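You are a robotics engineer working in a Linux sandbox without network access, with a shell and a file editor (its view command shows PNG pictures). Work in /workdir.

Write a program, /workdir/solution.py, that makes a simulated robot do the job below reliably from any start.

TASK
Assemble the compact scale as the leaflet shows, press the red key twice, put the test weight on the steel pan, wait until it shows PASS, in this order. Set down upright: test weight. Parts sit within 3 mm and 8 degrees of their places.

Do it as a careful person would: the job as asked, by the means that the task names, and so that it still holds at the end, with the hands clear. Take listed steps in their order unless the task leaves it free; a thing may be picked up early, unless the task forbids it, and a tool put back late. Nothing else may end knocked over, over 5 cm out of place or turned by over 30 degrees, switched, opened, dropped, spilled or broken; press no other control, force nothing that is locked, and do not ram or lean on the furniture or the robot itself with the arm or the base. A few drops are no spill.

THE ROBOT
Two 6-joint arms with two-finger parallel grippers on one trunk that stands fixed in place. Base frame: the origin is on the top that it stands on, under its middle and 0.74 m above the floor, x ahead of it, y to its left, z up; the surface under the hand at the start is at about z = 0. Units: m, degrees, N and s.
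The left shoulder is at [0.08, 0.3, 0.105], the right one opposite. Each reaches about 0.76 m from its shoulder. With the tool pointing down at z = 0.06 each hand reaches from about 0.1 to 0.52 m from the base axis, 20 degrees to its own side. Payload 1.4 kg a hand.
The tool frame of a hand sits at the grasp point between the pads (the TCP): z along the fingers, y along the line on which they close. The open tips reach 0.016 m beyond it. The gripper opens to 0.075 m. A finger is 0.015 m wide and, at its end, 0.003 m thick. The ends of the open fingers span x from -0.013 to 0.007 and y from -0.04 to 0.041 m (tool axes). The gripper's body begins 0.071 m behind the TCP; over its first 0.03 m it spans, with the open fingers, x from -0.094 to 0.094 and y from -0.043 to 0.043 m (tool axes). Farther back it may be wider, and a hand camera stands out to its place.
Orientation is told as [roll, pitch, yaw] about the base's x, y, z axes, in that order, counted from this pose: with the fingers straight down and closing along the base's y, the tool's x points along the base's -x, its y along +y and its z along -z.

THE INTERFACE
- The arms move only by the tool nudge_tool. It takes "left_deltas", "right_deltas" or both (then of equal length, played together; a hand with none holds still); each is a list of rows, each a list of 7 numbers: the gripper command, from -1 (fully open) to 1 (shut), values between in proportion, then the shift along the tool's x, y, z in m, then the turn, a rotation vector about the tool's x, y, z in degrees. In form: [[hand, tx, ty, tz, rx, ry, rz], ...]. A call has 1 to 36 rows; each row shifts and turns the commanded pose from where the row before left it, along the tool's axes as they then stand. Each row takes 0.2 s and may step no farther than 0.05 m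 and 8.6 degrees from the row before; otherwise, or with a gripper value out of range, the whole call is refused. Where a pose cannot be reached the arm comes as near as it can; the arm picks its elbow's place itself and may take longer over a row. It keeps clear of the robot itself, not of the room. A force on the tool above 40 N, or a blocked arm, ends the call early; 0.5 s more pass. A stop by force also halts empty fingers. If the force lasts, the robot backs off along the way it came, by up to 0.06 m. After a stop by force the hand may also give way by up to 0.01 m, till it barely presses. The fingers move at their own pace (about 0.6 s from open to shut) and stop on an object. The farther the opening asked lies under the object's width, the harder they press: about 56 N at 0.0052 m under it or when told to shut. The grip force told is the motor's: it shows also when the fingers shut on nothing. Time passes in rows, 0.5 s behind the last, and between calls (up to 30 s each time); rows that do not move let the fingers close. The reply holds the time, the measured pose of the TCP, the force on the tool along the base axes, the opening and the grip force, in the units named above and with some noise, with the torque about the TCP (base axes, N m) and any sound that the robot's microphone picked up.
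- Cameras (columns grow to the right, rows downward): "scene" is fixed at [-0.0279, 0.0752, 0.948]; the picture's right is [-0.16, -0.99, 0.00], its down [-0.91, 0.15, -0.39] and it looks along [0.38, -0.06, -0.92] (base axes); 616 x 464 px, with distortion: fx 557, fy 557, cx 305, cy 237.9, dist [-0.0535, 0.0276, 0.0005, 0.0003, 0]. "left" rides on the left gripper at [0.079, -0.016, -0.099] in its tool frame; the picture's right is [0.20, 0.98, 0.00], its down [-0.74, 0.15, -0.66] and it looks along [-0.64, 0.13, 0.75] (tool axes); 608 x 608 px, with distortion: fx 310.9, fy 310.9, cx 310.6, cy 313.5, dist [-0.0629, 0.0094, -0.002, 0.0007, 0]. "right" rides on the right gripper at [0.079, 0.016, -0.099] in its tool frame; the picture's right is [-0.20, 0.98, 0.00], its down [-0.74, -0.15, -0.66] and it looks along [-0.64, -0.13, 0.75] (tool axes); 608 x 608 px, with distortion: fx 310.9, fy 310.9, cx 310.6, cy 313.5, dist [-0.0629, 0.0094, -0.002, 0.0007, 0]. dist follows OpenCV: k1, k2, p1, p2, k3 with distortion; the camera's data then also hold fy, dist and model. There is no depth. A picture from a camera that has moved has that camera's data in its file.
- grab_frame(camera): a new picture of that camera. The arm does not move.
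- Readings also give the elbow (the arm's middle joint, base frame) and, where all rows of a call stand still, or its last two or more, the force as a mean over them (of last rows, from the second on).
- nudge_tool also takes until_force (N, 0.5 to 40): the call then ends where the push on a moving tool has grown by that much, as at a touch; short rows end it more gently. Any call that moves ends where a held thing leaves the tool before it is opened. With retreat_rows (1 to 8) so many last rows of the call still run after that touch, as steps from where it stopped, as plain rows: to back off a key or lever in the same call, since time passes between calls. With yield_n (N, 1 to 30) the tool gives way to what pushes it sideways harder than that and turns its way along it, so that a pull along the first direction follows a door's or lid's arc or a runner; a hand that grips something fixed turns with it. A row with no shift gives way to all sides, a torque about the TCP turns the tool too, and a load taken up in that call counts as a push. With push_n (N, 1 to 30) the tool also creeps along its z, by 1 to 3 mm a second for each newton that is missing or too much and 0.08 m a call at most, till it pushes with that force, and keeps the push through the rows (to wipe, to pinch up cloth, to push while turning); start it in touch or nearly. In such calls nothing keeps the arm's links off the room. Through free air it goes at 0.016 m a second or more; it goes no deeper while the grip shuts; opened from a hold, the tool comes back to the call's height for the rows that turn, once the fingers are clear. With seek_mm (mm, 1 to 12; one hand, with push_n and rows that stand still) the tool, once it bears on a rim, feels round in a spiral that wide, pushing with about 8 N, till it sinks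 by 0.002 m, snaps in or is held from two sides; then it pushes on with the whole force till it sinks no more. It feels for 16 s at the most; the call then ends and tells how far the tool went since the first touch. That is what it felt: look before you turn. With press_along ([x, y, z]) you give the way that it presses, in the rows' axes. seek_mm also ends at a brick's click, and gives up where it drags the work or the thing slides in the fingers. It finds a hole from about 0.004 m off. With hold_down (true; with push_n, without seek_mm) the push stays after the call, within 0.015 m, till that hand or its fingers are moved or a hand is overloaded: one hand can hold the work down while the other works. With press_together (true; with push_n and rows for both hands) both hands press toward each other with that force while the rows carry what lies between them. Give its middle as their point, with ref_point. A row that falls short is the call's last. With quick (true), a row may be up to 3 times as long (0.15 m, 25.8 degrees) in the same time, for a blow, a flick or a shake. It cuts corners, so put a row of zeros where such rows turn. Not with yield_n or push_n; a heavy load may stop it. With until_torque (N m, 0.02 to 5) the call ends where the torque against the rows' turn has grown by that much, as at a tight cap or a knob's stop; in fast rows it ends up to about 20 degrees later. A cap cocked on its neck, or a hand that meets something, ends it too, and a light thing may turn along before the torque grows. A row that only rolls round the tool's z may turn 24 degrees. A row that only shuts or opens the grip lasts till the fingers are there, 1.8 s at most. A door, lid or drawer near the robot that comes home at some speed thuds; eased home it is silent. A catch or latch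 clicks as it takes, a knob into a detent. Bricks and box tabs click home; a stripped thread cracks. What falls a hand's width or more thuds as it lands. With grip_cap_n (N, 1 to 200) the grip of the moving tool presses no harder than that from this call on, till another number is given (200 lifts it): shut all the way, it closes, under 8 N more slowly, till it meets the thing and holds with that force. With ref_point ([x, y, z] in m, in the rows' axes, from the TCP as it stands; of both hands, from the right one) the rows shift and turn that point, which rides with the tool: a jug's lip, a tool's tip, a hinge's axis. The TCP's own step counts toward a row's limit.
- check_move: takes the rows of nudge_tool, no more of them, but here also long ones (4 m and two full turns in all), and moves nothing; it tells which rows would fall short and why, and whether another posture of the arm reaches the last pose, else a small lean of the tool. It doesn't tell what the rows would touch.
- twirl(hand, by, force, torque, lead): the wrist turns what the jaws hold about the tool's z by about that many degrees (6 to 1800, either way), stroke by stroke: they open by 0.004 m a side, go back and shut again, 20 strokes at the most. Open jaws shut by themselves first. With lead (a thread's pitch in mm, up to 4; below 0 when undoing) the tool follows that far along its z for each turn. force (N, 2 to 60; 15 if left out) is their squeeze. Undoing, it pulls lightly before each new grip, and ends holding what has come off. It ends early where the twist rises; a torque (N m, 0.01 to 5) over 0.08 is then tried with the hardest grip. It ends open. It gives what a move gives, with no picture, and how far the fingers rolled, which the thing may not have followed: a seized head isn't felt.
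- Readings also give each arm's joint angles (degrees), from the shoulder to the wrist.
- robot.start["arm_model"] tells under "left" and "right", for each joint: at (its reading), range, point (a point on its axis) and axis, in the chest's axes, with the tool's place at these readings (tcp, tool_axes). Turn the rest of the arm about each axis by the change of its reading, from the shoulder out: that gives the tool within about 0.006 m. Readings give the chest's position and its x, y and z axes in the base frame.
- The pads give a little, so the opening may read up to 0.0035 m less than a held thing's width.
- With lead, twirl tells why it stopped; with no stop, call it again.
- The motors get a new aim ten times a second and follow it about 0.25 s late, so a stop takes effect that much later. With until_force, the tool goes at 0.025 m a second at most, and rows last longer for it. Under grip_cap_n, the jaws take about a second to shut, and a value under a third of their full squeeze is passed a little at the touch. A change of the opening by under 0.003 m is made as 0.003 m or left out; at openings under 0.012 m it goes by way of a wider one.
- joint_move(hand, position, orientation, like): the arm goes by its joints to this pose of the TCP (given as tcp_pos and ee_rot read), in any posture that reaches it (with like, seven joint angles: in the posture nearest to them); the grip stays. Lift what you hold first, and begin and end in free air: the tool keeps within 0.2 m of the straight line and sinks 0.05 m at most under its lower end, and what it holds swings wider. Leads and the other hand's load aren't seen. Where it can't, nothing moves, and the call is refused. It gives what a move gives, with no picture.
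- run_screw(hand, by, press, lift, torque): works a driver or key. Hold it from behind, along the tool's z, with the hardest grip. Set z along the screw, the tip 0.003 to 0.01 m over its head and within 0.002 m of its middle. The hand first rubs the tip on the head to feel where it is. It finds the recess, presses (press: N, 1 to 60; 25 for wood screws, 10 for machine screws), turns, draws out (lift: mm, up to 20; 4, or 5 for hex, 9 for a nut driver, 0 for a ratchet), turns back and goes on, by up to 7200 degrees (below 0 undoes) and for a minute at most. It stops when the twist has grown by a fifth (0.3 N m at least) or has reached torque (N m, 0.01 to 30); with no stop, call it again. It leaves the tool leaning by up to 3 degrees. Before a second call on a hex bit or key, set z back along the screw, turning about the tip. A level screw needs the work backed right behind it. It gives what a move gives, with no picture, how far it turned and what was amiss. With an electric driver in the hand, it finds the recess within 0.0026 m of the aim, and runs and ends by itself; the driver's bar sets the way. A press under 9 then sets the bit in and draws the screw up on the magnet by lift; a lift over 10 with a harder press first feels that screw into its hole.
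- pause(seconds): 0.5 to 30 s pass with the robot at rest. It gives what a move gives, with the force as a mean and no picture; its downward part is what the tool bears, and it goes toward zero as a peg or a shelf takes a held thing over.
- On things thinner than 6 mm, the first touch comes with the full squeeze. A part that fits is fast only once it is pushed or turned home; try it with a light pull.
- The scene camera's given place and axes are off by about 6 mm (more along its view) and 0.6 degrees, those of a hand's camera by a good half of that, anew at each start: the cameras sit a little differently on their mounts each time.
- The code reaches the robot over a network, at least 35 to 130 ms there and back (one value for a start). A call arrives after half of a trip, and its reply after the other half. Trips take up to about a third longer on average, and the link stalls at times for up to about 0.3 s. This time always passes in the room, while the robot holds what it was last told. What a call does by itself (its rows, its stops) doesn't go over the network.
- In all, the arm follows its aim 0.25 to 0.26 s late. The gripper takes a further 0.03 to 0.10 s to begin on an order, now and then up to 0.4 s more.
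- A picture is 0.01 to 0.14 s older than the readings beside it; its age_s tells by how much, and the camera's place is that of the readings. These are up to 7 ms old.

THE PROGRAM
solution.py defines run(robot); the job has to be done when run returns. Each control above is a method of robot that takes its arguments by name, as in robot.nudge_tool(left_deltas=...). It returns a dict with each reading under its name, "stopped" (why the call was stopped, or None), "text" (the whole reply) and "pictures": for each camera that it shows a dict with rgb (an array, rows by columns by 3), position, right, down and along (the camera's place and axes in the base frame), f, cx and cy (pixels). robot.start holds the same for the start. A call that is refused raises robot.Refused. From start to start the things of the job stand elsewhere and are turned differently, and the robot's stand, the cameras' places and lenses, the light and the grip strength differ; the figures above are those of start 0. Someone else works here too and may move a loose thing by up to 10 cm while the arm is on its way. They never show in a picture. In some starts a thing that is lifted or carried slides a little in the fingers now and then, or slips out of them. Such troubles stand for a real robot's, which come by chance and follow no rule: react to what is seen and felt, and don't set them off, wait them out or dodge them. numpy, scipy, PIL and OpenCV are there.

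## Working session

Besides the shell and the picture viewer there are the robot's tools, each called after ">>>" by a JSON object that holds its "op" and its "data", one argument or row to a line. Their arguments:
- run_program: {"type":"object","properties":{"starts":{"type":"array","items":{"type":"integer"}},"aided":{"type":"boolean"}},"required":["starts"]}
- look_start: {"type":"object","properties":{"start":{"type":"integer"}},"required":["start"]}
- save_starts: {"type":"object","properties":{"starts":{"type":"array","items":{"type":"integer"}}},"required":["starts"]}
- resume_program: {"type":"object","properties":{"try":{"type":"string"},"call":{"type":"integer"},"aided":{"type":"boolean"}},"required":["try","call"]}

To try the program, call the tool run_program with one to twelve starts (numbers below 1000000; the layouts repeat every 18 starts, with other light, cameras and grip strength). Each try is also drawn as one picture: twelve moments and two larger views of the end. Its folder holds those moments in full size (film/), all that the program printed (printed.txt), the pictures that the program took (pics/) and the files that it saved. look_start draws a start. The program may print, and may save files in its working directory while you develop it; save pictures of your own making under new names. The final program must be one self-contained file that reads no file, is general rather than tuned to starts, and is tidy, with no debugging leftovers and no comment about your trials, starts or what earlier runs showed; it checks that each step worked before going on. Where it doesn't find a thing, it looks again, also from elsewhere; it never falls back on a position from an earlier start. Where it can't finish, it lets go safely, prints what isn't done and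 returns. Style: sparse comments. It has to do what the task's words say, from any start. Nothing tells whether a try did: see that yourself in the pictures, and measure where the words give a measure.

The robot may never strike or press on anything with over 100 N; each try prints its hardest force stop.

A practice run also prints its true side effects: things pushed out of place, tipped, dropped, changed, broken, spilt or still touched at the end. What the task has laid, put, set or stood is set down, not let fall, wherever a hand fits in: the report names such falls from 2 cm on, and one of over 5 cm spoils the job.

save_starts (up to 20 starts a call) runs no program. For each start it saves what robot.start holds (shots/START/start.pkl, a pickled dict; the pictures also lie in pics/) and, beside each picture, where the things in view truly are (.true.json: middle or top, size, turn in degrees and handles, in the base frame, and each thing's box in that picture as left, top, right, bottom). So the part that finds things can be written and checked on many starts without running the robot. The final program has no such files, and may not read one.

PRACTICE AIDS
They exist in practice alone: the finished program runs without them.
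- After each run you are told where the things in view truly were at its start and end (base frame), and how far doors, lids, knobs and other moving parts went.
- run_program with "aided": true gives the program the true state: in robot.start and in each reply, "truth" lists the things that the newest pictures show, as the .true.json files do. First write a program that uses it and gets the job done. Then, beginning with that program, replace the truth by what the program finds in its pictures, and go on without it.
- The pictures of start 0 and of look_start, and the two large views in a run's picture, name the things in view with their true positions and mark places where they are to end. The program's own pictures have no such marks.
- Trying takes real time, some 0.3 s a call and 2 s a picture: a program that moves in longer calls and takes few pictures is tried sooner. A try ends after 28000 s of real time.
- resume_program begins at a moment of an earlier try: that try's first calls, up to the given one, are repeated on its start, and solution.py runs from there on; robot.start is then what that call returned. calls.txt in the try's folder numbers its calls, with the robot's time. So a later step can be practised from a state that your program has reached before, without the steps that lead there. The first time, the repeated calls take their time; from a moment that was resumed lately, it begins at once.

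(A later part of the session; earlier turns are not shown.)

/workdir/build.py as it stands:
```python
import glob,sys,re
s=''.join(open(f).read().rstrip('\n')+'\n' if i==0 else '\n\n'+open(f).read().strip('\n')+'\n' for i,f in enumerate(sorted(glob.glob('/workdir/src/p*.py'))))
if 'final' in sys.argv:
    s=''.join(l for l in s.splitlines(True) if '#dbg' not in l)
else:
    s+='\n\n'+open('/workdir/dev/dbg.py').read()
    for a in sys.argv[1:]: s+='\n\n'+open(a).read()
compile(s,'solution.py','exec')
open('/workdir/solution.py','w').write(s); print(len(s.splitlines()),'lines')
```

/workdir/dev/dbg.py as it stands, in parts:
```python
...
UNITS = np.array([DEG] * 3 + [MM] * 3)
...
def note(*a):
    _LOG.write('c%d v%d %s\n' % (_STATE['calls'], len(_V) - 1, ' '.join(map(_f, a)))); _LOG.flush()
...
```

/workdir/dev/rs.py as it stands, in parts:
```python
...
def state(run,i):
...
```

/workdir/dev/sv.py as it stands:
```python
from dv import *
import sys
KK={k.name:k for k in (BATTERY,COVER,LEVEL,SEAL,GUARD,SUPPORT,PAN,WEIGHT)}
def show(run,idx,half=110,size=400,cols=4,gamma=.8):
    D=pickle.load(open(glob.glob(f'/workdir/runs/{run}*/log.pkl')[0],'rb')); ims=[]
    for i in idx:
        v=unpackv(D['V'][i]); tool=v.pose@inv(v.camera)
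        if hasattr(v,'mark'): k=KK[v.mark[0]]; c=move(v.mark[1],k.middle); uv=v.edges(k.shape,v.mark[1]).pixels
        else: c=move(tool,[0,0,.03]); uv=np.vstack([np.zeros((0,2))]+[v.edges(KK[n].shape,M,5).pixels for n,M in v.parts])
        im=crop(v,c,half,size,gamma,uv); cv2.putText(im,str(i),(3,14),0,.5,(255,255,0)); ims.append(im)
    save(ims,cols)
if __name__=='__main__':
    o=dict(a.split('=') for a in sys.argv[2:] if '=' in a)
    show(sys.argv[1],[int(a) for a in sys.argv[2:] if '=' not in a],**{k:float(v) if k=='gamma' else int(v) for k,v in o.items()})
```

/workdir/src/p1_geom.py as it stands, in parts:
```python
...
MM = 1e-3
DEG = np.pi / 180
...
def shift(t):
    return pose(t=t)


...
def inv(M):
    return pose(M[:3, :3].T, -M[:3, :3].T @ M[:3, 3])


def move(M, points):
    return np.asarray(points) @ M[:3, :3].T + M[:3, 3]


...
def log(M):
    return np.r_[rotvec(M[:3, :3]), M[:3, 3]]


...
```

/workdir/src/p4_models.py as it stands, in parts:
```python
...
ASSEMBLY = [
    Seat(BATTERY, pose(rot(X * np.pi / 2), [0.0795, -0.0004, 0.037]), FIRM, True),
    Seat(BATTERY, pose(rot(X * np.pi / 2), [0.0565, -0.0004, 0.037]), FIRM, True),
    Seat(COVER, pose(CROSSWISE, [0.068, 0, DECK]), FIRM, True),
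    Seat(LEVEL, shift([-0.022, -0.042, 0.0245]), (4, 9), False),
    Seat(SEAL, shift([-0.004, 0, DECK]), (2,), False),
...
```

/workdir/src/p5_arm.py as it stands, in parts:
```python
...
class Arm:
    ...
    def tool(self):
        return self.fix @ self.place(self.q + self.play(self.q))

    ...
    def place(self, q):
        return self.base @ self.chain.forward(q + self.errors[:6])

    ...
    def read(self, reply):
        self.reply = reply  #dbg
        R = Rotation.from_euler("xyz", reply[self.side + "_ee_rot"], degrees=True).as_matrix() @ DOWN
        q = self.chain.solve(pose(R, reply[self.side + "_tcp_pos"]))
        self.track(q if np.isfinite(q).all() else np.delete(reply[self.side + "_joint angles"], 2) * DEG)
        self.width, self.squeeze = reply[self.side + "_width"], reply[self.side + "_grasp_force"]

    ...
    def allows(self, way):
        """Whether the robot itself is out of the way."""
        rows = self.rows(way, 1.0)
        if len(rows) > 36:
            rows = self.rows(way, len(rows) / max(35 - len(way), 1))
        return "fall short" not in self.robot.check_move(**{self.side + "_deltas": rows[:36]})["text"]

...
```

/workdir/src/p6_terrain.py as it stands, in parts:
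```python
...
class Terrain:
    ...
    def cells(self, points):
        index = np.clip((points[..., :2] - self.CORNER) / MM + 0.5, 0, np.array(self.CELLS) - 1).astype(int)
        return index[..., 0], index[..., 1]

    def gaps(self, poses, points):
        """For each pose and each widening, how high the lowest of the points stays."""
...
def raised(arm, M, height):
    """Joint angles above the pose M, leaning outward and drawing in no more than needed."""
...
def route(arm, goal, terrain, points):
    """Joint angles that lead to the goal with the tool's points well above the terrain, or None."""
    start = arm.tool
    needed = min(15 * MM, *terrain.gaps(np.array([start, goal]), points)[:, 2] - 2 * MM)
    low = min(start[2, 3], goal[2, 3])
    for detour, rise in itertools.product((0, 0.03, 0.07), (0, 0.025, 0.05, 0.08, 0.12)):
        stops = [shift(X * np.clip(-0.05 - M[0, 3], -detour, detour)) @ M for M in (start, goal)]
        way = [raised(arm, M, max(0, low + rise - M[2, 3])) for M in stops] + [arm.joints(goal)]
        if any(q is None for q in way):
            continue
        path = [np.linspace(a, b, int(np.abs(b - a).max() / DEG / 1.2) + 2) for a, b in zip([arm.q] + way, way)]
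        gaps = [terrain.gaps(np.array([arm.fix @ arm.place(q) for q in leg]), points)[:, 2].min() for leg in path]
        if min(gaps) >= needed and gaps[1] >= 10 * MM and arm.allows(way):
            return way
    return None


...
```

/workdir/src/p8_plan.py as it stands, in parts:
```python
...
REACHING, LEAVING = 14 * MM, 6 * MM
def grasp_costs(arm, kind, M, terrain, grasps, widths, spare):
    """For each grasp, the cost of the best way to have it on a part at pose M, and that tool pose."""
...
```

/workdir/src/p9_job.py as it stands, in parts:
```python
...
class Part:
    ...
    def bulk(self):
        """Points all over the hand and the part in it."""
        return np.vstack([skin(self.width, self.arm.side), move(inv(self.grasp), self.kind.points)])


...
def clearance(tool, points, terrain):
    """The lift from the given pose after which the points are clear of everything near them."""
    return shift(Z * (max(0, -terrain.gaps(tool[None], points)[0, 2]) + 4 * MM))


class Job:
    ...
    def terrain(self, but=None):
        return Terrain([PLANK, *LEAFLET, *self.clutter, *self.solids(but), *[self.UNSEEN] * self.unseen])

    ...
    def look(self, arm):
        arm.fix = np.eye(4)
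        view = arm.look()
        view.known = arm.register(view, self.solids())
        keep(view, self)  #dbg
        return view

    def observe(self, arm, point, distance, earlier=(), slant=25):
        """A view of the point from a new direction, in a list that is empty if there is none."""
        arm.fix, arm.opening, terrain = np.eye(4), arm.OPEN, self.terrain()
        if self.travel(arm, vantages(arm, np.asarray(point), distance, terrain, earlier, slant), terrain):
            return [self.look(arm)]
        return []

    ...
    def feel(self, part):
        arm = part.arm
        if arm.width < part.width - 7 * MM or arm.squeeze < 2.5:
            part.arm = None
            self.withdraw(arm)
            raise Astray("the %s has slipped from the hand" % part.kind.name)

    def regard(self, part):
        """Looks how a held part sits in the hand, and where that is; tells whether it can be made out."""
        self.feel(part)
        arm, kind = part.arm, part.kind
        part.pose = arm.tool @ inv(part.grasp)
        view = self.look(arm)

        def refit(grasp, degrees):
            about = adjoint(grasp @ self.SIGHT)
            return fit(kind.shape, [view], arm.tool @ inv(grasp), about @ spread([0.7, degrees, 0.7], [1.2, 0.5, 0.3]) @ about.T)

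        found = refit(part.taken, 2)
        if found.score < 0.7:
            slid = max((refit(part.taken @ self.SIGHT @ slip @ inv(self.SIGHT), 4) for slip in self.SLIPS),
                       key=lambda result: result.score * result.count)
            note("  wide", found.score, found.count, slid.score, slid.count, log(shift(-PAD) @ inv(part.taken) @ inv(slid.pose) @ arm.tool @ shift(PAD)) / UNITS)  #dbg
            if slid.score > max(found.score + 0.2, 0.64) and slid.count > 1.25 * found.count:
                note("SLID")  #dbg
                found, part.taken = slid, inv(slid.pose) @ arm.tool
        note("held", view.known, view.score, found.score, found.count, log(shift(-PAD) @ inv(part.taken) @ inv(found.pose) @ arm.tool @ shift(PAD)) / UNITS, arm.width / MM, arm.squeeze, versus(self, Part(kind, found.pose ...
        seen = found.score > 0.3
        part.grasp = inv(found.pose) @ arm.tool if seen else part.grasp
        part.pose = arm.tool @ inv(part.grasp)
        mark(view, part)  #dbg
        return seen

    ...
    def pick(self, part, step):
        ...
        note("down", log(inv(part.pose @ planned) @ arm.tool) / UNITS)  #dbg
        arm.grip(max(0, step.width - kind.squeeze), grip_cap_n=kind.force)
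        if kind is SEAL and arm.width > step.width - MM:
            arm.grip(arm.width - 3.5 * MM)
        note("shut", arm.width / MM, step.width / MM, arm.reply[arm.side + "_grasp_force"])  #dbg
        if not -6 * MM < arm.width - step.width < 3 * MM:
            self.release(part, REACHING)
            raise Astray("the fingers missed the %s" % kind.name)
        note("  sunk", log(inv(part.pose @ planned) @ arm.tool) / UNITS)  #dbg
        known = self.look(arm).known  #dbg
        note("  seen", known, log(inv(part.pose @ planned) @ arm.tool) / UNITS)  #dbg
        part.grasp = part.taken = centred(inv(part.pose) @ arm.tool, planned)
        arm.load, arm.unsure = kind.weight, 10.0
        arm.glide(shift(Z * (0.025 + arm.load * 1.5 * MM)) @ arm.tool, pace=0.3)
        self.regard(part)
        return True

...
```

```bash
cd /workdir; for s in 4 6; do echo == $s; grep -v " cal \|found\|inspect\|align" runs/024_start$s/log.txt | tail -8 | cut -c1-170; done; echo == 1; sed -n '/DONE bubble/,$p' runs/024_start1/log.txt | grep -v "found\|inspect\|align\|sunk\|  seen\| down\|hover" | head -36 | cut -c1-170
```

```text
== 4
c152 v39 DONE battery
c158 v41 PLAN battery cover left 4.21 False 0.05 [68.0 0.0 30.0] [0.2 0.5 -0.8]
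c164 v42 hover True 0.94 154 [-0.1 -1.6 0.4] [0.0 1.2 0.9]
c165 v42 down [-0.3 -0.1 -0.2 -0.8 -0.2 0.5]
c166 v42 shut 48.50 49.00 36.10
c166 v42   sunk [0.0 -0.1 -0.2 0.0 -0.4 1.8]
c167 v43   seen True [0.1 0.1 -0.2 0.8 -0.9 2.0]
c169 v44 held True 0.97 0.95 114 [-0.1 -0.2 -0.2 -0.0 -0.1 0.2] 48.50 36.50 err[-0.2 -1.2 0.3] tilt 0
== 6
c158 v42 DONE battery
c164 v44 PLAN battery cover left 3.11 False 0.05 [68.0 0.0 30.0] [0.1 0.4 -0.9]
c170 v45 hover True 0.97 147 [0.3 -0.9 -0.8] [-1.8 1.1 1.2]
c171 v45 down [-0.2 0.1 0.1 0.7 -0.9 -0.0]
c172 v45 shut 48.40 49.00 36.00
c172 v45   sunk [-0.4 -0.3 0.1 -0.1 -0.9 0.7]
c173 v46   seen True [-0.2 -0.2 0.0 -0.5 -0.5 0.6]
c175 v47 held True 0.97 0.92 107 [-0.2 -0.2 -0.1 0.5 0.5 0.0] 48.40 36.00 err[0.8 0.8 -0.1] tilt 1
== 1
c289 v78 DONE bubble level
c295 v80 PLAN dust seal left 0.83 False 0.03 [-4.0 0.0 30.0] [-0.0 -0.0 -1.0]
c303 v81 shut 27.30 30.00 0.40
c306 v82 ASTRAY the dust seal has slipped from the hand
c346 v94 PLAN dust seal left 0.82 False 0.03 [-4.0 0.0 30.0] [-0.1 0.1 -1.0]
c354 v95 shut 27.30 30.00 1.00
c357 v96 ASTRAY the dust seal has slipped from the hand
c397 v108 PLAN dust seal left 0.82 False 0.03 [-4.0 0.0 30.0] [-0.1 0.1 -1.0]
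c405 v109 shut 27.60 30.00 1.00
c408 v110 ASTRAY the dust seal has slipped from the hand
c448 v122 PLAN dust seal left 0.82 False 0.03 [-4.0 0.0 30.0] [-0.1 0.1 -1.0]
c456 v123 shut 26.10 30.00 1.30
c459 v124 ASTRAY the dust seal has slipped from the hand
c499 v136 PLAN dust seal left 0.82 False 0.03 [-4.0 0.0 30.0] [-0.1 0.1 -1.0]
c507 v137 shut 27.00 30.00 1.20
c510 v138 ASTRAY the dust seal has slipped from the hand
c550 v150 PLAN dust seal left 0.82 False 0.03 [-4.0 0.0 30.0] [-0.1 0.0 -1.0]
c558 v151 shut 27.30 30.00 0.90
c561 v152 ASTRAY the dust seal has slipped from the hand
c601 v164 PLAN dust seal left 0.83 False 0.03 [-4.0 0.0 30.0] [-0.1 0.0 -1.0]
c609 v165 shut 27.00 30.00 0.40
c612 v166 ASTRAY the dust seal has slipped from the hand
c652 v178 PLAN dust seal left 0.83 False 0.03 [-4.0 0.0 30.0] [0.0 -0.0 -1.0]
c660 v179 shut 27.30 30.00 2.10
c662 v180 !! nudge_tool stopped in row 2 (left hand): the held thing left the tool; the commanded pose is now the measured one []
c662 v180 SAYS ['stopped in row 2 (left hand): the held thing left the tool; the commanded pose is now the measured one'] ['stopped in row 2 (left hand)']
c663 v180 ASTRAY the dust seal has slipped from the hand
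```

```bash
cd /workdir; sed -n '/DONE bubble/,$p' runs/024_start1/log.txt | grep -v "align" | head -12 | cut -c1-170; grep -h "shut 2[0-9]" -A3 runs/024_start5/log.txt runs/023_start0/log.txt | cut -c1-140; cd dev; python3 sv.py 024_start1 81 82 123 124 half=70 size=380
```

```text
c289 v78 DONE bubble level
c295 v80 inspect dust seal 0.90 228 [-0.0 -0.2 -0.0] err[-0.2 0.2 -0.3] tilt 0
c295 v80 PLAN dust seal left 0.83 False 0.03 [-4.0 0.0 30.0] [-0.0 -0.0 -1.0]
c301 v81 hover True 0.91 115 [-0.2 -0.0 -0.6] [0.3 -0.2 -0.7]
c302 v81 down [0.1 0.2 -0.1 -1.1 -1.0 -0.1]
c303 v81 shut 27.30 30.00 0.40
c303 v81   sunk [0.0 0.2 -0.2 -1.0 -1.0 -0.1]
c304 v82   seen True [0.1 0.3 -0.1 -1.6 -1.6 -0.0]
c306 v82 ASTRAY the dust seal has slipped from the hand
c338 v92 found pan guard 0.89 err[0.1 -0.4 0.9] tilt 0
c338 v92 found dust seal 0.84 err[-0.9 0.2 -0.6] tilt 0
c338 v92 found pan support 0.86 err[-0.3 -0.3 1.2] tilt 0
c262 v62 shut 27.00 30.00 0.80
c262 v62   sunk [-0.2 0.2 0.1 1.6 0.0 2.3]
c263 v63   seen True [-0.2 0.2 0.2 1.7 0.2 2.5]
c265 v63 ASTRAY the dust seal has slipped from the hand
--
c314 v76 shut 27.30 30.00 0.40
c314 v76   sunk [-0.0 0.4 0.4 1.9 0.1 1.5]
c315 v77   seen True [-0.0 0.4 0.4 2.0 -0.2 1.2]
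c317 v77 ASTRAY the dust seal has slipped from the hand
--
c366 v90 shut 28.70 30.00 20.90
c366 v90   sunk [0.1 0.0 0.2 0.3 -0.1 1.8]
c367 v91   seen True [0.2 0.2 0.0 0.5 -0.4 1.9]
c369 v92 held True 0.95 0.95 88 [-0.0 0.7 0.0 0.2 -0.4 0.2] 28.70 20.90 err[0.6 0.0 -0.6] tilt 180
--
c294 v76 shut 28.50 30.00 15.40
c296 v77 held True 0.93 0.89 85 [-0.1 0.9 -0.0 0.3 0.0 0.5] 28.50 err[0.2 -0.2 -0.8] tilt 1
c299 v77    align [-0.5 -0.3 0.3] [0.1 -0.1 -0.1]
c300 v78 held True 0.96 0.73 71 [-0.2 1.3 0.0 0.5 -0.0 0.2] 28.50 err[0.2 1.2 -1.2] tilt 2
```

View /workdir/v/a.png

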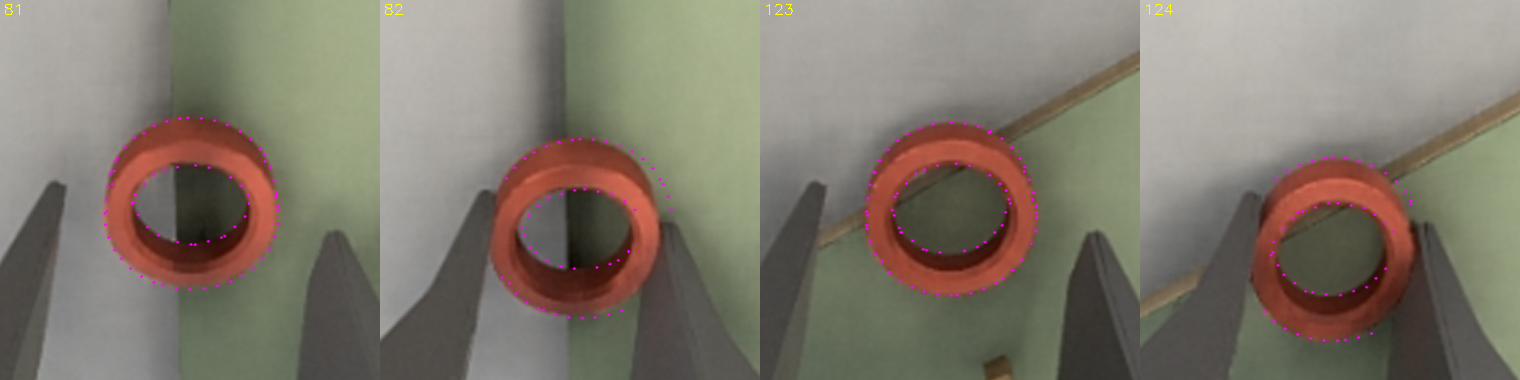

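```bash
cd /workdir; cat dev/e_seal.py | cut -c1-200; for r in 019 020 021; do echo == $r; grep -i "seal\|shut 2\|SQ" runs/${r}_start9/log.txt | head -24 | cut -c1-150; done; cd dev; python3 - <<'E'
from sv import *
for run,rg in (('024_start1',(81,82,83,84,94,95,96,97,179,180,181)),('024_start5',(62,63,64,65,76,77,78,79,90,91,92))):
  D=pickle.load(open(f'/workdir/runs/{run}/log.pkl','rb'))
  for i in rg:
    d=D['V'][i]; print(i,d['call'],round(d['width']/MM,1),[(t['centre'],t['size'],t['tilt'],t['yaw']) for t in d['truth'] if t['name']=='dust seal'])
E
```

```text
def run(robot):
    robot=Spy(robot); job=Job(robot); job.todo=[SEAL]; job.SPOTS=job.SPOTS[1:3]
    try:
        job.survey(); part=job.loose[0]
        step=next(plan(job.arms[:1],SEAL,part.pose,ASSEMBLY[4].pose,job.terrain(part))); arm=step.arm; job.inspect(arm,part)
        step=next(plan(job.arms[:1],SEAL,part.pose,ASSEMBLY[4].pose,job.terrain(part)))
        arm.opening=.044; job.travel(arm,[shift(.03*Z)@step.tool],job.terrain()); job.look(arm); arm.align(shift(.012*Z)@step.tool,MM); arm.glide(step.tool)
        for w,cap in ((28.3,40),(28.3,200),(27.5,200),(26.5,200),(25,200),(0,1),(0,1.5),(0,2),(26,1),(26,2)):
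            arm.grip(w*MM,grip_cap_n=cap); a=(arm.width/MM,arm.reply['left_grasp_force']); arm.grip(w*MM); b=arm.width/MM
            arm.glide(shift(.012*Z)@step.tool); v=job.look(arm)
            note('GRIP',w,cap,*a,b,arm.width/MM,arm.reply['left_grasp_force'],[t['centre'] for t in _STATE['truth'] if t['name']=='dust seal'][0][2]*1000)
            arm.glide(step.tool); arm.grip(.044,grip_cap_n=200)
    finally: dump(job)
== 019
== 020
== 021
c46 v13 found dust seal 0.88 err[0.1 0.1 0.1] tilt 0
c54 v15 inspect dust seal 0.86 224 [-0.0 0.1 -0.8] err[0.1 0.2 -0.7] tilt 0
81 301 43.8 [([0.186, 0.159, 0.014], [0.03, 0.03, 0.009], 0, 114.0)]
82 304 27.3 [([0.184, 0.16, 0.014], [0.03, 0.03, 0.009], 0, 115.0)]
83 309 75.0 [([0.184, 0.16, 0.014], [0.03, 0.03, 0.009], 0, 115.0)]
84 312 75.0 [([0.184, 0.16, 0.014], [0.03, 0.03, 0.009], 0, 115.0)]
94 346 75.0 [([0.184, 0.16, 0.014], [0.03, 0.03, 0.009], 0, 115.0)]
95 352 43.8 [([0.184, 0.16, 0.014], [0.03, 0.03, 0.009], 0, 115.0)]
96 355 27.3 [([0.184, 0.16, 0.014], [0.03, 0.03, 0.009], 0, 114.0)]
97 360 74.7 [([0.187, 0.16, 0.014], [0.03, 0.03, 0.009], 0, 115.0)]
179 658 44.1 [([0.188, 0.157, 0.014], [0.03, 0.03, 0.009], 0, 118.0)]
180 661 27.3 [([0.188, 0.157, 0.014], [0.03, 0.03, 0.009], 0, 118.0)]
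181 666 74.7 [([0.186, 0.158, 0.014], [0.03, 0.03, 0.009], 0, 118.0)]
62 258 44.1 [([0.174, 0.154, 0.01], [0.03, 0.03, 0.009], 23, -118.0)]
63 263 27.0 [([0.174, 0.154, 0.01], [0.03, 0.03, 0.009], 24, -119.0)]
64 268 75.1 [([0.179, 0.153, 0.012], [0.03, 0.03, 0.009], 34, -128.0)]
65 271 75.1 [([0.179, 0.153, 0.012], [0.03, 0.03, 0.009], 34, -128.0)]
76 311 43.8 [([0.179, 0.153, 0.012], [0.03, 0.03, 0.009], 34, -128.0)]
77 315 27.3 [([0.179, 0.154, 0.012], [0.03, 0.03, 0.009], 34, -129.0)]
78 320 75.1 [([0.219, 0.154, 0.014], [0.03, 0.03, 0.009], 180, -45.0)]
79 323 75.1 [([0.219, 0.154, 0.014], [0.03, 0.03, 0.009], 180, -45.0)]
90 363 43.8 [([0.219, 0.154, 0.014], [0.03, 0.03, 0.009], 180, -45.0)]
91 367 28.7 [([0.219, 0.154, 0.014], [0.03, 0.03, 0.009], 180, -45.0)]
92 369 28.7 [([0.219, 0.153, 0.04], [0.03, 0.03, 0.009], 180, -45.0)]
```

```bash
cd /workdir; grep -h GRIP runs/*/log.txt | cut -c1-100; grep -h -A0 "shut 2[0-9]" runs/01[6-9]*/log.txt runs/02[0-3]*/log.txt | cut -c1-60; grep -h "shut 2" runs/024_start1/log.txt | wc -l; cd dev; python3 sv.py 024_start5 63 77 91 92 half=70 size=380
```

```text
c66 v17 GRIP 28.30 40 28.10 0.20 28.10 28.10 0.40 28.00
c72 v18 GRIP 28.30 200 28.10 0.80 28.10 28.10 0.50 29.00
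c78 v19 GRIP 27.50 200 27.40 0.80 27.40 27.40 0.20 28.00
c84 v20 GRIP 26.50 200 26.60 1.00 26.60 26.60 1.30 29.00
c90 v21 GRIP 25 200 25.10 1.80 25.10 25.10 1.50 29.00
c96 v22 GRIP 0 1 28.10 1.30 23.90 23.90 2.10 29.00
c102 v23 GRIP 0 1.50 28.50 1.50 28.50 28.50 2.20 29.00
c108 v24 GRIP 0 2 22.80 3.10 22.80 22.80 4.00 28.00
c114 v25 GRIP 26 1 28.10 1.00 25.80 26.20 1.50 27.00
c120 v26 GRIP 26 2 25.10 0.00 25.10 25.10 0.10 14.00
c227 v55 shut 28.80 30.00 11.50
--
c260 v63 shut 28.80 30.00 21.90
--
c294 v76 shut 28.50 30.00 15.40
8
```

View /workdir/v/a.png

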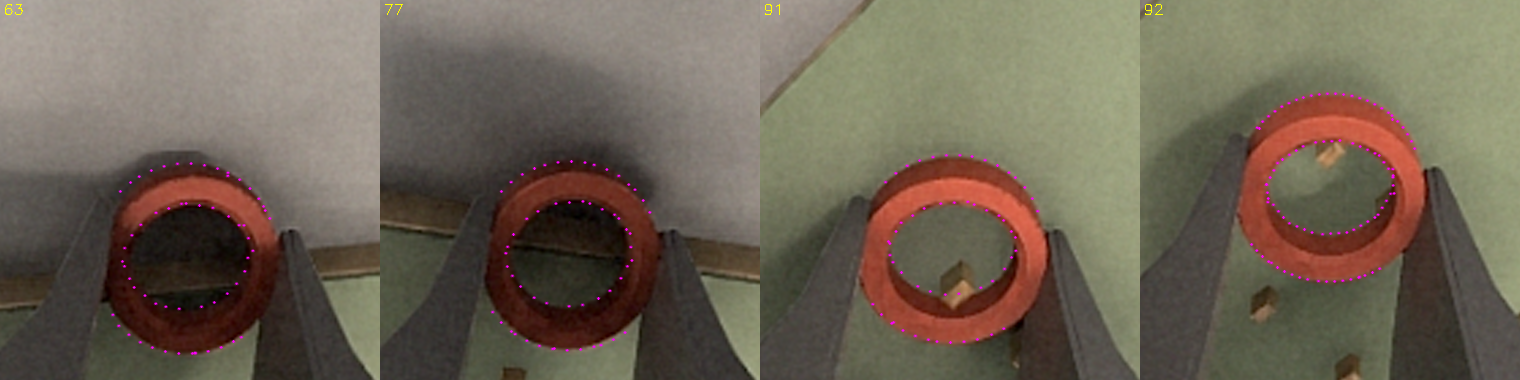

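```bash
cd /workdir; sed -i 's/ - 7 \* MM or arm.squeeze < 2.5:/ - 7 * MM:/; s/arm.width \/ MM, arm.squeeze, versus/arm.width \/ MM, versus/' src/p9_job.py; sed -i 's/self.width, self.squeeze = reply\[self.side + "_width"\], reply\[self.side + "_grasp_force"\]/self.width = reply[self.side + "_width"]/' src/p5_arm.py; cd dev; cat > rs1.py <<'E'
from rs import *
import sys
for run,i in (('024_start4',44),('024_start6',47)):
    job,arm,part,v=state(run,i)
    T=job.terrain(part); P=part.bulk()
    print((arm.q/DEG).round(), arm.tool.round(3)[:3],sep='\n')
    print(T.gaps(arm.tool[None],P))
    for det in (0,.03,.07):
        for h in (0,.025,.05,.08):
            M=shift(X*np.clip(-.05-arm.tool[0,3],-det,det))@arm.tool
            q=raised(arm,M,h)
            if q is not None:
                path=np.array([arm.fix@arm.place(a) for a in np.linspace(arm.q,q,8)])
                print(det,h,(q/DEG).round(),T.gaps(path,P)[:,2].round(3))
    w=move(arm.tool,P); k=(w[:,2]-T.widened[2][T.cells(w)]).argsort()[:3]; print(P[k],w[k]); print('far',w[w[:,0].argmax()],P[w[:,0].argmax()])
E
python3 rs1.py
```

```text
[ 23.  38.  71.  71. 121.  92.]
[[-0.282 -0.941  0.186  0.116]
 [-0.803  0.338  0.492  0.177]
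 [-0.526 -0.011 -0.851  0.05 ]]
[[0.02013799 0.02013799 0.00813799]]
0 0 [ 23.  38.  71.  71. 121.  92.] [-0.001  0.011  0.01   0.01   0.009  0.009  0.009  0.008]
0 0.025 [ 23.  38.  66.  76. 121.  92.] [-0.001  0.002  0.017  0.021  0.024  0.027  0.03   0.033]
0 0.05 [ 23.  38.  60.  82. 121.  92.] [-0.001  0.006  0.012  0.019  0.026  0.033  0.051  0.058]
0 0.08 [ 23.  35.  59.  83. 122.  93.] [-0.001  0.01   0.022  0.033  0.044  0.056  0.067  0.078]
0.03 0 [ 24.  32.  81.  68. 121.  94.] [-0.001  0.011  0.022  0.024  0.024  0.024  0.023  0.023]
0.03 0.025 [ 24.  31.  77.  73. 121.  94.] [-0.001  0.014  0.03   0.035  0.038  0.042  0.045  0.048]
0.03 0.05 [ 24.  31.  71.  79. 121.  94.] [-0.001  0.018  0.037  0.046  0.053  0.059  0.066  0.073]
0.03 0.08 [ 24.  32.  63.  86. 121.  94.] [-0.001  0.022  0.045  0.059  0.07   0.081  0.092  0.103]
0.07 0 [ 27.  24.  93.  66. 121.  97.] [-0.001  0.023  0.026  0.025  0.025  0.025  0.024  0.023]
0.07 0.025 [ 27.  23.  88.  71. 121.  97.] [-0.001  0.027  0.033  0.037  0.04   0.043  0.045  0.048]
0.07 0.05 [ 27.  23.  83.  77. 121.  97.] [-0.001  0.031  0.04   0.047  0.054  0.061  0.067  0.073]
0.07 0.08 [ 27.  23.  76.  83. 121.  97.] [-0.001  0.035  0.049  0.06   0.071  0.082  0.093  0.103]
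[[-0.02183134 -0.02433653  0.03447521]
 [-0.01522872 -0.02430574  0.03032256]
 [-0.02507893 -0.02434251  0.02931158]] [[0.15139313 0.20368974 0.03213799]
 [0.14873062 0.19635849 0.03219996]
 [0.15135312 0.20375583 0.0382375 ]]
far [0.18741008 0.20037075 0.16091338] [-0.097   -0.06075 -0.07   ]
[ 26.  34.  76.  75. 112. 100.]
[[-0.242 -0.965  0.1    0.118]
 [-0.879  0.262  0.398  0.144]
 [-0.41   0.008 -0.912  0.052]]
[[0.01946214 0.01946214 0.00746214]]
0 0 [ 26.  34.  76.  75. 112. 100.] [0.01  0.01  0.009 0.009 0.009 0.008 0.008 0.007]
0 0.025 [ 26.  34.  71.  81. 112. 100.] [0.01  0.013 0.016 0.02  0.023 0.026 0.029 0.032]
0 0.05 [ 26.  30.  72.  80. 112. 100.] [0.01  0.005 0.012 0.019 0.026 0.033 0.04  0.047]
0 0.08 [ 26.  26.  71.  81. 113. 100.] [0.01  0.009 0.021 0.033 0.044 0.056 0.067 0.079]
0.03 0 [ 28.  28.  85.  73. 112. 102.] [0.01  0.01  0.021 0.024 0.024 0.023 0.023 0.022]
0.03 0.025 [ 28.  27.  81.  78. 112. 102.] [0.01  0.013 0.029 0.035 0.038 0.041 0.044 0.047]
0.03 0.05 [ 28.  27.  75.  84. 112. 102.] [0.01  0.017 0.036 0.046 0.052 0.059 0.066 0.072]
0.03 0.08 [ 28.  24.  73.  85. 112. 102.] [0.01  0.022 0.045 0.058 0.069 0.08  0.09  0.101]
0.07 0 [ 31.  21.  96.  71. 111. 105.] [0.01  0.022 0.025 0.025 0.025 0.024 0.024 0.022]
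0.07 0.025 [ 31.  20.  91.  76. 111. 105.] [0.01  0.026 0.033 0.036 0.039 0.042 0.045 0.047]
0.07 0.05 [ 31.  20.  86.  82. 111. 105.] [0.01  0.03  0.04  0.047 0.054 0.06  0.067 0.072]
0.07 0.08 [ 31.  16.  84.  84. 112. 106.] [0.01  0.035 0.049 0.06  0.071 0.081 0.091 0.101]
[[-0.02412497 -0.02494394  0.03292712]
 [-0.01702432 -0.02491786  0.02969911]
 [-0.02664949 -0.02493136  0.02737404]] [[0.1513975  0.17139774 0.03146214]
 [0.14932687 0.16387767 0.03149463]
 [0.15143993 0.17141242 0.03756198]]
far [0.19323536 0.18516412 0.15492605] [-0.097  -0.0607 -0.07  ]
```

```bash
cd /workdir; python3 - <<'E'
def sub(p,a,b,n=1):
    s=open(p).read(); assert s.count(a)>=1,(p,a); open(p,'w').write(s.replace(a,b,n))
T='src/p6_terrain.py'
sub(T,'''        gaps = [terrain.gaps(np.array([arm.fix @ arm.place(q) for q in leg]), points)[:, 2].min() for leg in path]
        if min(gaps) >= needed and gaps[1] >= 10 * MM and arm.allows(way):
''','''        up, along, down = (terrain.gaps(np.array([arm.fix @ arm.place(q) for q in leg]), points).min(0) for leg in path)
        if min(up[1], down[1]) >= needed and along[2] >= max(needed, 10 * MM) and arm.allows(way):
''')
sub(T,"terrain.gaps(np.array([start, goal]), points)[:, 2] - 2 * MM)","terrain.gaps(np.array([start, goal]), points)[:, 2] - 3 * MM)")
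E
cd dev; cat > rs1.py <<'E'
from rs import *
import sys
for run,i,sk in (('024_start4',44,2),('024_start6',47,2),('023_start5',51,3)):
    job,arm,part,v=state(run,i)
    T=job.terrain(part); P=part.bulk()
    cost,tool=grasp_costs(arm,part.kind,ASSEMBLY[sk].pose,T,part.grasp[None],np.array([part.width]),LEAVING)
    high=shift(.01*Z)@clearance(tool[0],P,T)@tool[0]; print(cost,T.gaps(high[None],P),high[:3,3])
    w=route(arm,high,T,P); print(w and [(arm.place(q)[:3,3]/MM).round() for q in w])
E
python3 rs1.py; cd ..;  grep -v " cal \|found\|align\|inspect\|hover\|  wide" runs/024_start5/log.txt | sed -n '1,/DONE bubble/p' | cut -c1-150
```

```text
[1.54468621] [[0.014 0.014 0.014]] [0.06790819 0.00573033 0.07553648]
[array([116., 177.,  99.]), array([68.,  6., 99.]), array([68.,  6., 75.])]
[1.18793799] [[0.014 0.014 0.014]] [0.06848353 0.00447213 0.0780421 ]
[array([118., 144., 102.]), array([ 68.,   5., 102.]), array([68.,  5., 78.])]
[0.0006151] [[0.014 0.014 0.014]] [-0.0215676  -0.04221179  0.06757879]
[array([-168.,    4.,   74.]), array([-21., -43.,  74.]), array([-21., -43.,  68.])]
c72 v21 PLAN battery left 2.38 False 0.01 [79.5 -0.4 37.0] [0.1 0.1 -1.0]
c79 v22 down [-0.2 0.2 0.0 0.2 1.0 -1.3]
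c80 v22 shut 12.80 14.00 34.80
c80 v22   sunk [-0.3 0.2 -0.1 0.5 1.1 -0.1]
c81 v23   seen True [-0.2 0.2 0.0 0.5 1.1 0.1]
c83 v24 held True 0.99 0.87 39 [-0.0 0.3 -0.2 0.1 -0.1 0.1] 12.80 34.30 err[0.4 0.4 0.8] tilt 1
c87 v25 held True 0.87 0.71 32 [-0.0 0.4 -0.1 0.0 -0.0 0.0] 12.80 34.10 err[-0.2 -0.3 1.3] tilt 7
c87 v25 off [-0.7 1.1 -1.3] [-0.1 -0.0 -0.1]
c89 v26 held True 0.86 0.80 35 [-0.0 0.4 -0.2 0.1 -0.0 0.0] 12.80 33.90 err[-0.1 -0.1 0.8] tilt 7
c89 v26 within 6.50 [-0.6 0.3 4.8] [-0.0 -0.0 -0.2] [1.3 -0.7 3.2] 
c90 v26 push 5 [-0.6 -0.2 3.8] [-0.0 -0.0 -0.4] [1.1 -0.6 6.2] 
c91 v26 push 8 [-1.3 -0.0 -0.9] [0.0 -0.0 -0.5] [-1.3 1.9 5.1] snap
c94 v26 DONE battery
c100 v28 PLAN battery left 4.03 False 0.01 [56.5 -0.4 37.0] [-0.0 -0.0 -1.0]
c107 v29 down [-0.1 -0.1 0.2 -0.2 -0.3 -1.1]
c108 v29 shut 12.80 14.00 34.10
c108 v29   sunk [0.1 -0.3 0.4 0.3 -1.2 0.4]
c109 v30   seen True [0.1 -0.3 0.1 1.5 -0.6 0.3]
c111 v31 held True 0.85 0.87 39 [0.0 -0.1 -0.1 0.1 -0.3 0.1] 12.80 34.10 err[-0.5 0.4 0.9] tilt 144
c117 v32 held True 0.96 0.70 32 [-0.0 0.2 -0.1 0.2 -0.2 0.1] 12.80 34.30 err[-0.1 -0.1 1.1] tilt 136
c117 v32 off [-1.6 -0.7 0.5] [-0.2 -0.0 0.1]
c122 v33 held True 0.96 0.70 32 [0.0 0.2 -0.1 0.2 -0.2 0.1] 12.80 34.40 err[0.2 0.3 0.5] tilt 135
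c122 v33 off [-0.3 0.7 -0.1] [0.1 0.0 -0.0]
c124 v34 held True 0.94 0.73 33 [-0.0 -0.0 -0.1 0.1 -0.4 0.1] 12.80 34.40 err[0.0 0.9 1.2] tilt 135
c124 v34 within 6.50 [0.5 0.3 5.2] [0.4 0.0 0.1] [2.1 -1.1 3.2] 
c125 v34 push 5 [0.1 -0.4 3.8] [0.3 0.0 -0.0] [-1.8 2.8 5.1] 
c126 v34 push 8 [-0.3 -0.3 0.9] [0.4 0.0 -0.0] [0.6 0.4 6.4] 
c127 v34 push 12 [-0.9 -0.7 -1.1] [0.5 0.0 -0.0] [0.3 0.6 9.7] snap
c130 v34 DONE battery
c136 v36 PLAN battery cover left 2.16 False 0.05 [68.0 0.0 30.0] [0.2 -0.3 -0.9]
c143 v37 down [0.2 0.0 0.0 0.4 0.9 1.0]
c144 v37 shut 48.40 49.00 36.50
c144 v37   sunk [0.0 -0.2 0.1 -0.3 1.5 1.4]
c145 v38   seen True [0.2 -0.0 0.1 -0.3 0.5 1.0]
c147 v39 held True 0.78 0.99 116 [0.4 0.0 -0.0 0.1 -0.0 -0.3] 48.40 36.50 err[-0.0 0.1 0.0] tilt 10
c151 v40 held True 0.81 0.67 78 [0.4 0.1 0.0 0.1 -0.0 -0.1] 48.40 36.20 err[0.3 0.9 0.8] tilt 0
c151 v40 off [-0.7 1.9 1.7] [-0.2 0.5 0.2]
c156 v41 held True 0.80 0.78 93 [0.3 2.0 -0.0 -0.5 -0.0 -0.3] 48.40 35.90 err[-0.1 2.0 -0.3] tilt 0
c156 v41 off [-1.1 0.0 0.6] [-1.8 -0.1 -0.1]
c158 v42 held True 0.83 0.77 92 [0.2 2.4 -0.1 -0.5 -0.1 -0.4] 48.40 36.00 err[-0.4 1.6 -0.4] tilt 2
c158 v42 within 6.50 [-0.4 0.6 3.4] [-0.3 -0.1 -0.0] [-1.0 0.9 1.6] 
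c159 v42 push 5 [-0.3 0.7 0.3] [-0.2 -0.0 -0.1] [0.7 -0.8 3.6] 
c160 v42 push 8 [-0.6 1.0 -0.9] [-0.2 -0.0 -0.2] [1.5 -1.1 9.5] 
c161 v42 push 12 [-0.9 1.3 -1.3] [-0.2 -0.0 -0.1] [-0.7 0.2 11.9] 
c162 v42 push 16 [-1.3 1.1 -1.6] [-0.2 0.2 -0.1] [1.3 0.0 16.6] 
c163 v42 push 21 [-1.9 0.7 -3.4] [-0.3 0.4 -0.3] [0.5 1.2 21.2] snap
c166 v42 DONE battery cover
c174 v44 PLAN bubble level right 4.62 True 0.02 [-2.0 -106.0 12.0] [0.7 0.0 -0.7]
c175 v44 PLAN bubble level right 4.62 True 0.02 [-2.0 -106.0 12.0] [0.7 0.0 -0.7]
c176 v44 PLAN bubble level right 4.62 True 0.02 [-2.0 -106.0 12.0] [0.7 0.0 -0.7]
c177 v44 PLAN bubble level right 4.62 True 0.02 [52.0 -166.0 12.0] [0.7 0.0 -0.7]
c178 v44 PLAN bubble level right 4.62 True 0.02 [52.0 -166.0 12.0] [0.7 0.0 -0.7]
c179 v44 PLAN bubble level right 4.62 True 0.02 [52.0 -166.0 12.0] [0.7 0.0 -0.7]
c180 v44 PLAN bubble level right 4.68 True 0.02 [-2.0 -106.0 12.0] [0.7 0.0 -0.7]
c181 v44 PLAN bubble level right 4.75 True 0.02 [52.0 -166.0 12.0] [0.7 0.0 -0.7]
c182 v44 PLAN bubble level right 4.75 True 0.02 [-2.0 -106.0 12.0] [0.7 0.0 -0.7]
c183 v44 PLAN bubble level right 4.75 True 0.02 [-92.0 -94.0 12.0] [0.7 0.0 -0.7]
c184 v44 PLAN bubble level right 4.75 True 0.02 [52.0 -166.0 12.0] [0.7 0.0 -0.7]
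c185 v44 PLAN bubble level right 4.80 True 0.02 [-2.0 -106.0 12.0] [0.6 0.0 -0.8]
c192 v45 down [0.3 -0.0 -0.2 -0.6 -0.9 -0.0]
c193 v45 shut 14.50 16.00 39.60
c193 v45   sunk [0.1 -0.0 -0.2 0.0 -0.0 0.9]
c194 v46   seen True [0.2 0.0 -0.4 -0.1 0.2 0.4]
c196 v47 held True 0.76 0.89 31 [0.0 0.5 0.0 0.1 0.1 0.0] 14.50 39.00 err[-0.8 0.0 1.0] tilt 90
c199 v48 held True 0.96 0.97 36 [0.0 0.5 0.1 -0.4 0.2 -0.3] 14.50 39.10 err[-0.2 0.2 0.7] tilt 22
c202 v48 aside [-2.0 -106.0 12.0]
c210 v50 PLAN bubble level right 0.13 False 0.02 [-22.0 -42.0 24.5] [0.0 0.0 -1.0]
c217 v51 down [-0.1 -0.3 -0.3 0.1 0.7 1.0]
c218 v51 shut 14.50 16.00 38.80
c218 v51   sunk [-0.1 0.0 -0.3 0.3 0.6 1.4]
c219 v52   seen True [-0.0 -0.1 -0.2 0.2 -0.5 1.5]
c221 v53 held True 0.86 0.58 21 [0.0 -0.9 0.0 -0.3 0.2 -0.2] 14.50 39.20 err[1.5 0.3 -0.0] tilt 0
c227 v54 held True 0.96 0.92 33 [0.1 -1.5 0.0 -0.4 0.2 -0.2] 14.50 39.20 err[1.0 0.8 -0.5] tilt 1
c227 v54 off [-1.0 -0.2 -0.0] [-0.4 0.4 -0.0]
c229 v55 held True 0.97 0.86 31 [0.1 -0.8 0.0 -0.2 0.2 -0.1] 14.50 38.90 err[0.6 0.7 -0.6] tilt 1
c229 v55 within 6.50 [0.6 0.7 2.4] [0.1 -0.8 0.0] [-1.3 0.1 1.1] 
c230 v55 push 4 [0.5 -0.3 0.3] [-0.1 -0.8 0.0] [0.6 1.2 3.3] 
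c231 v55 push 9 [0.9 -0.8 -0.9] [-0.3 -0.9 0.0] [-0.6 0.8 8.9] 
c233 v56 held True 0.96 0.71 25 [0.0 1.4 -0.0 0.2 0.3 0.1] 14.50 38.80 err[1.1 0.8 0.3] tilt 1
c233 v56 within 2.50 [1.1 -0.2 0.3] [-0.1 -2.9 0.0] [0.0 0.7 2.1] 
c241 v58 SEATED bubble level 0.67 [0.1 -0.2 0.3] [-1.0 0.4 0.0] 0.72 [-0.0 -0.6 0.5] [-2.8 1.1 0.0] err[0.1 0.8 0.3] tilt 0
c241 v58 DONE bubble level
```

```bash
cd /workdir; python3 - <<'E'
def sub(p,a,b,n=1):
    s=open(p).read(); assert s.count(a)>=1,(p,a); open(p,'w').write(s.replace(a,b,n))
J='src/p9_job.py'
sub(J,'''        note("  sunk", log(inv(part.pose @ planned) @ arm.tool) / UNITS)  #dbg
        known = self.look(arm).known  #dbg
        note("  seen", known, log(inv(part.pose @ planned) @ arm.tool) / UNITS)  #dbg
''','''        self.look(arm)
''')
E
cat > dev/lg.sh <<'E'
#!/bin/bash
# compact trouble summary of runs
for d in /workdir/runs/$1*; do echo "== $(basename $d): $(head -1 $d/printed.txt | cut -c1-90)"
awk '/ PLAN /{if($0~/True/)st++; pl++} / off /{of++} / within 6/{wi++} / SLID/{sl++} /ASTRAY|!!/{print "    " substr($0,1,130)} / aside /{as++} / DONE /{n=$NF; printf "%s:%s", substr(n,1,3), (pl>1?"P" pl:"") (as?"A" as:"") (of>2?"o" of:"") (wi>1?"w" wi:"") (sl?"S" sl:""); printf " "; pl=st=of=wi=sl=as=0} END{print " | rest P" pl " A" as " o" of " w" wi " S" sl}' $d/log.txt; done
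E
chmod +x dev/lg.sh; dev/lg.sh 024_start5; python3 build.py
```

```text
== 024_start5: The scale is assembled and shows PASS.
bat: bat: cov: lev:P13A1     c265 v63 ASTRAY the dust seal has slipped from the hand
    c317 v77 ASTRAY the dust seal has slipped from the hand
sea:P3w2 gua: sup: pan: wei:  | rest P0 A0 o0 w0 S0
1615 lines
```

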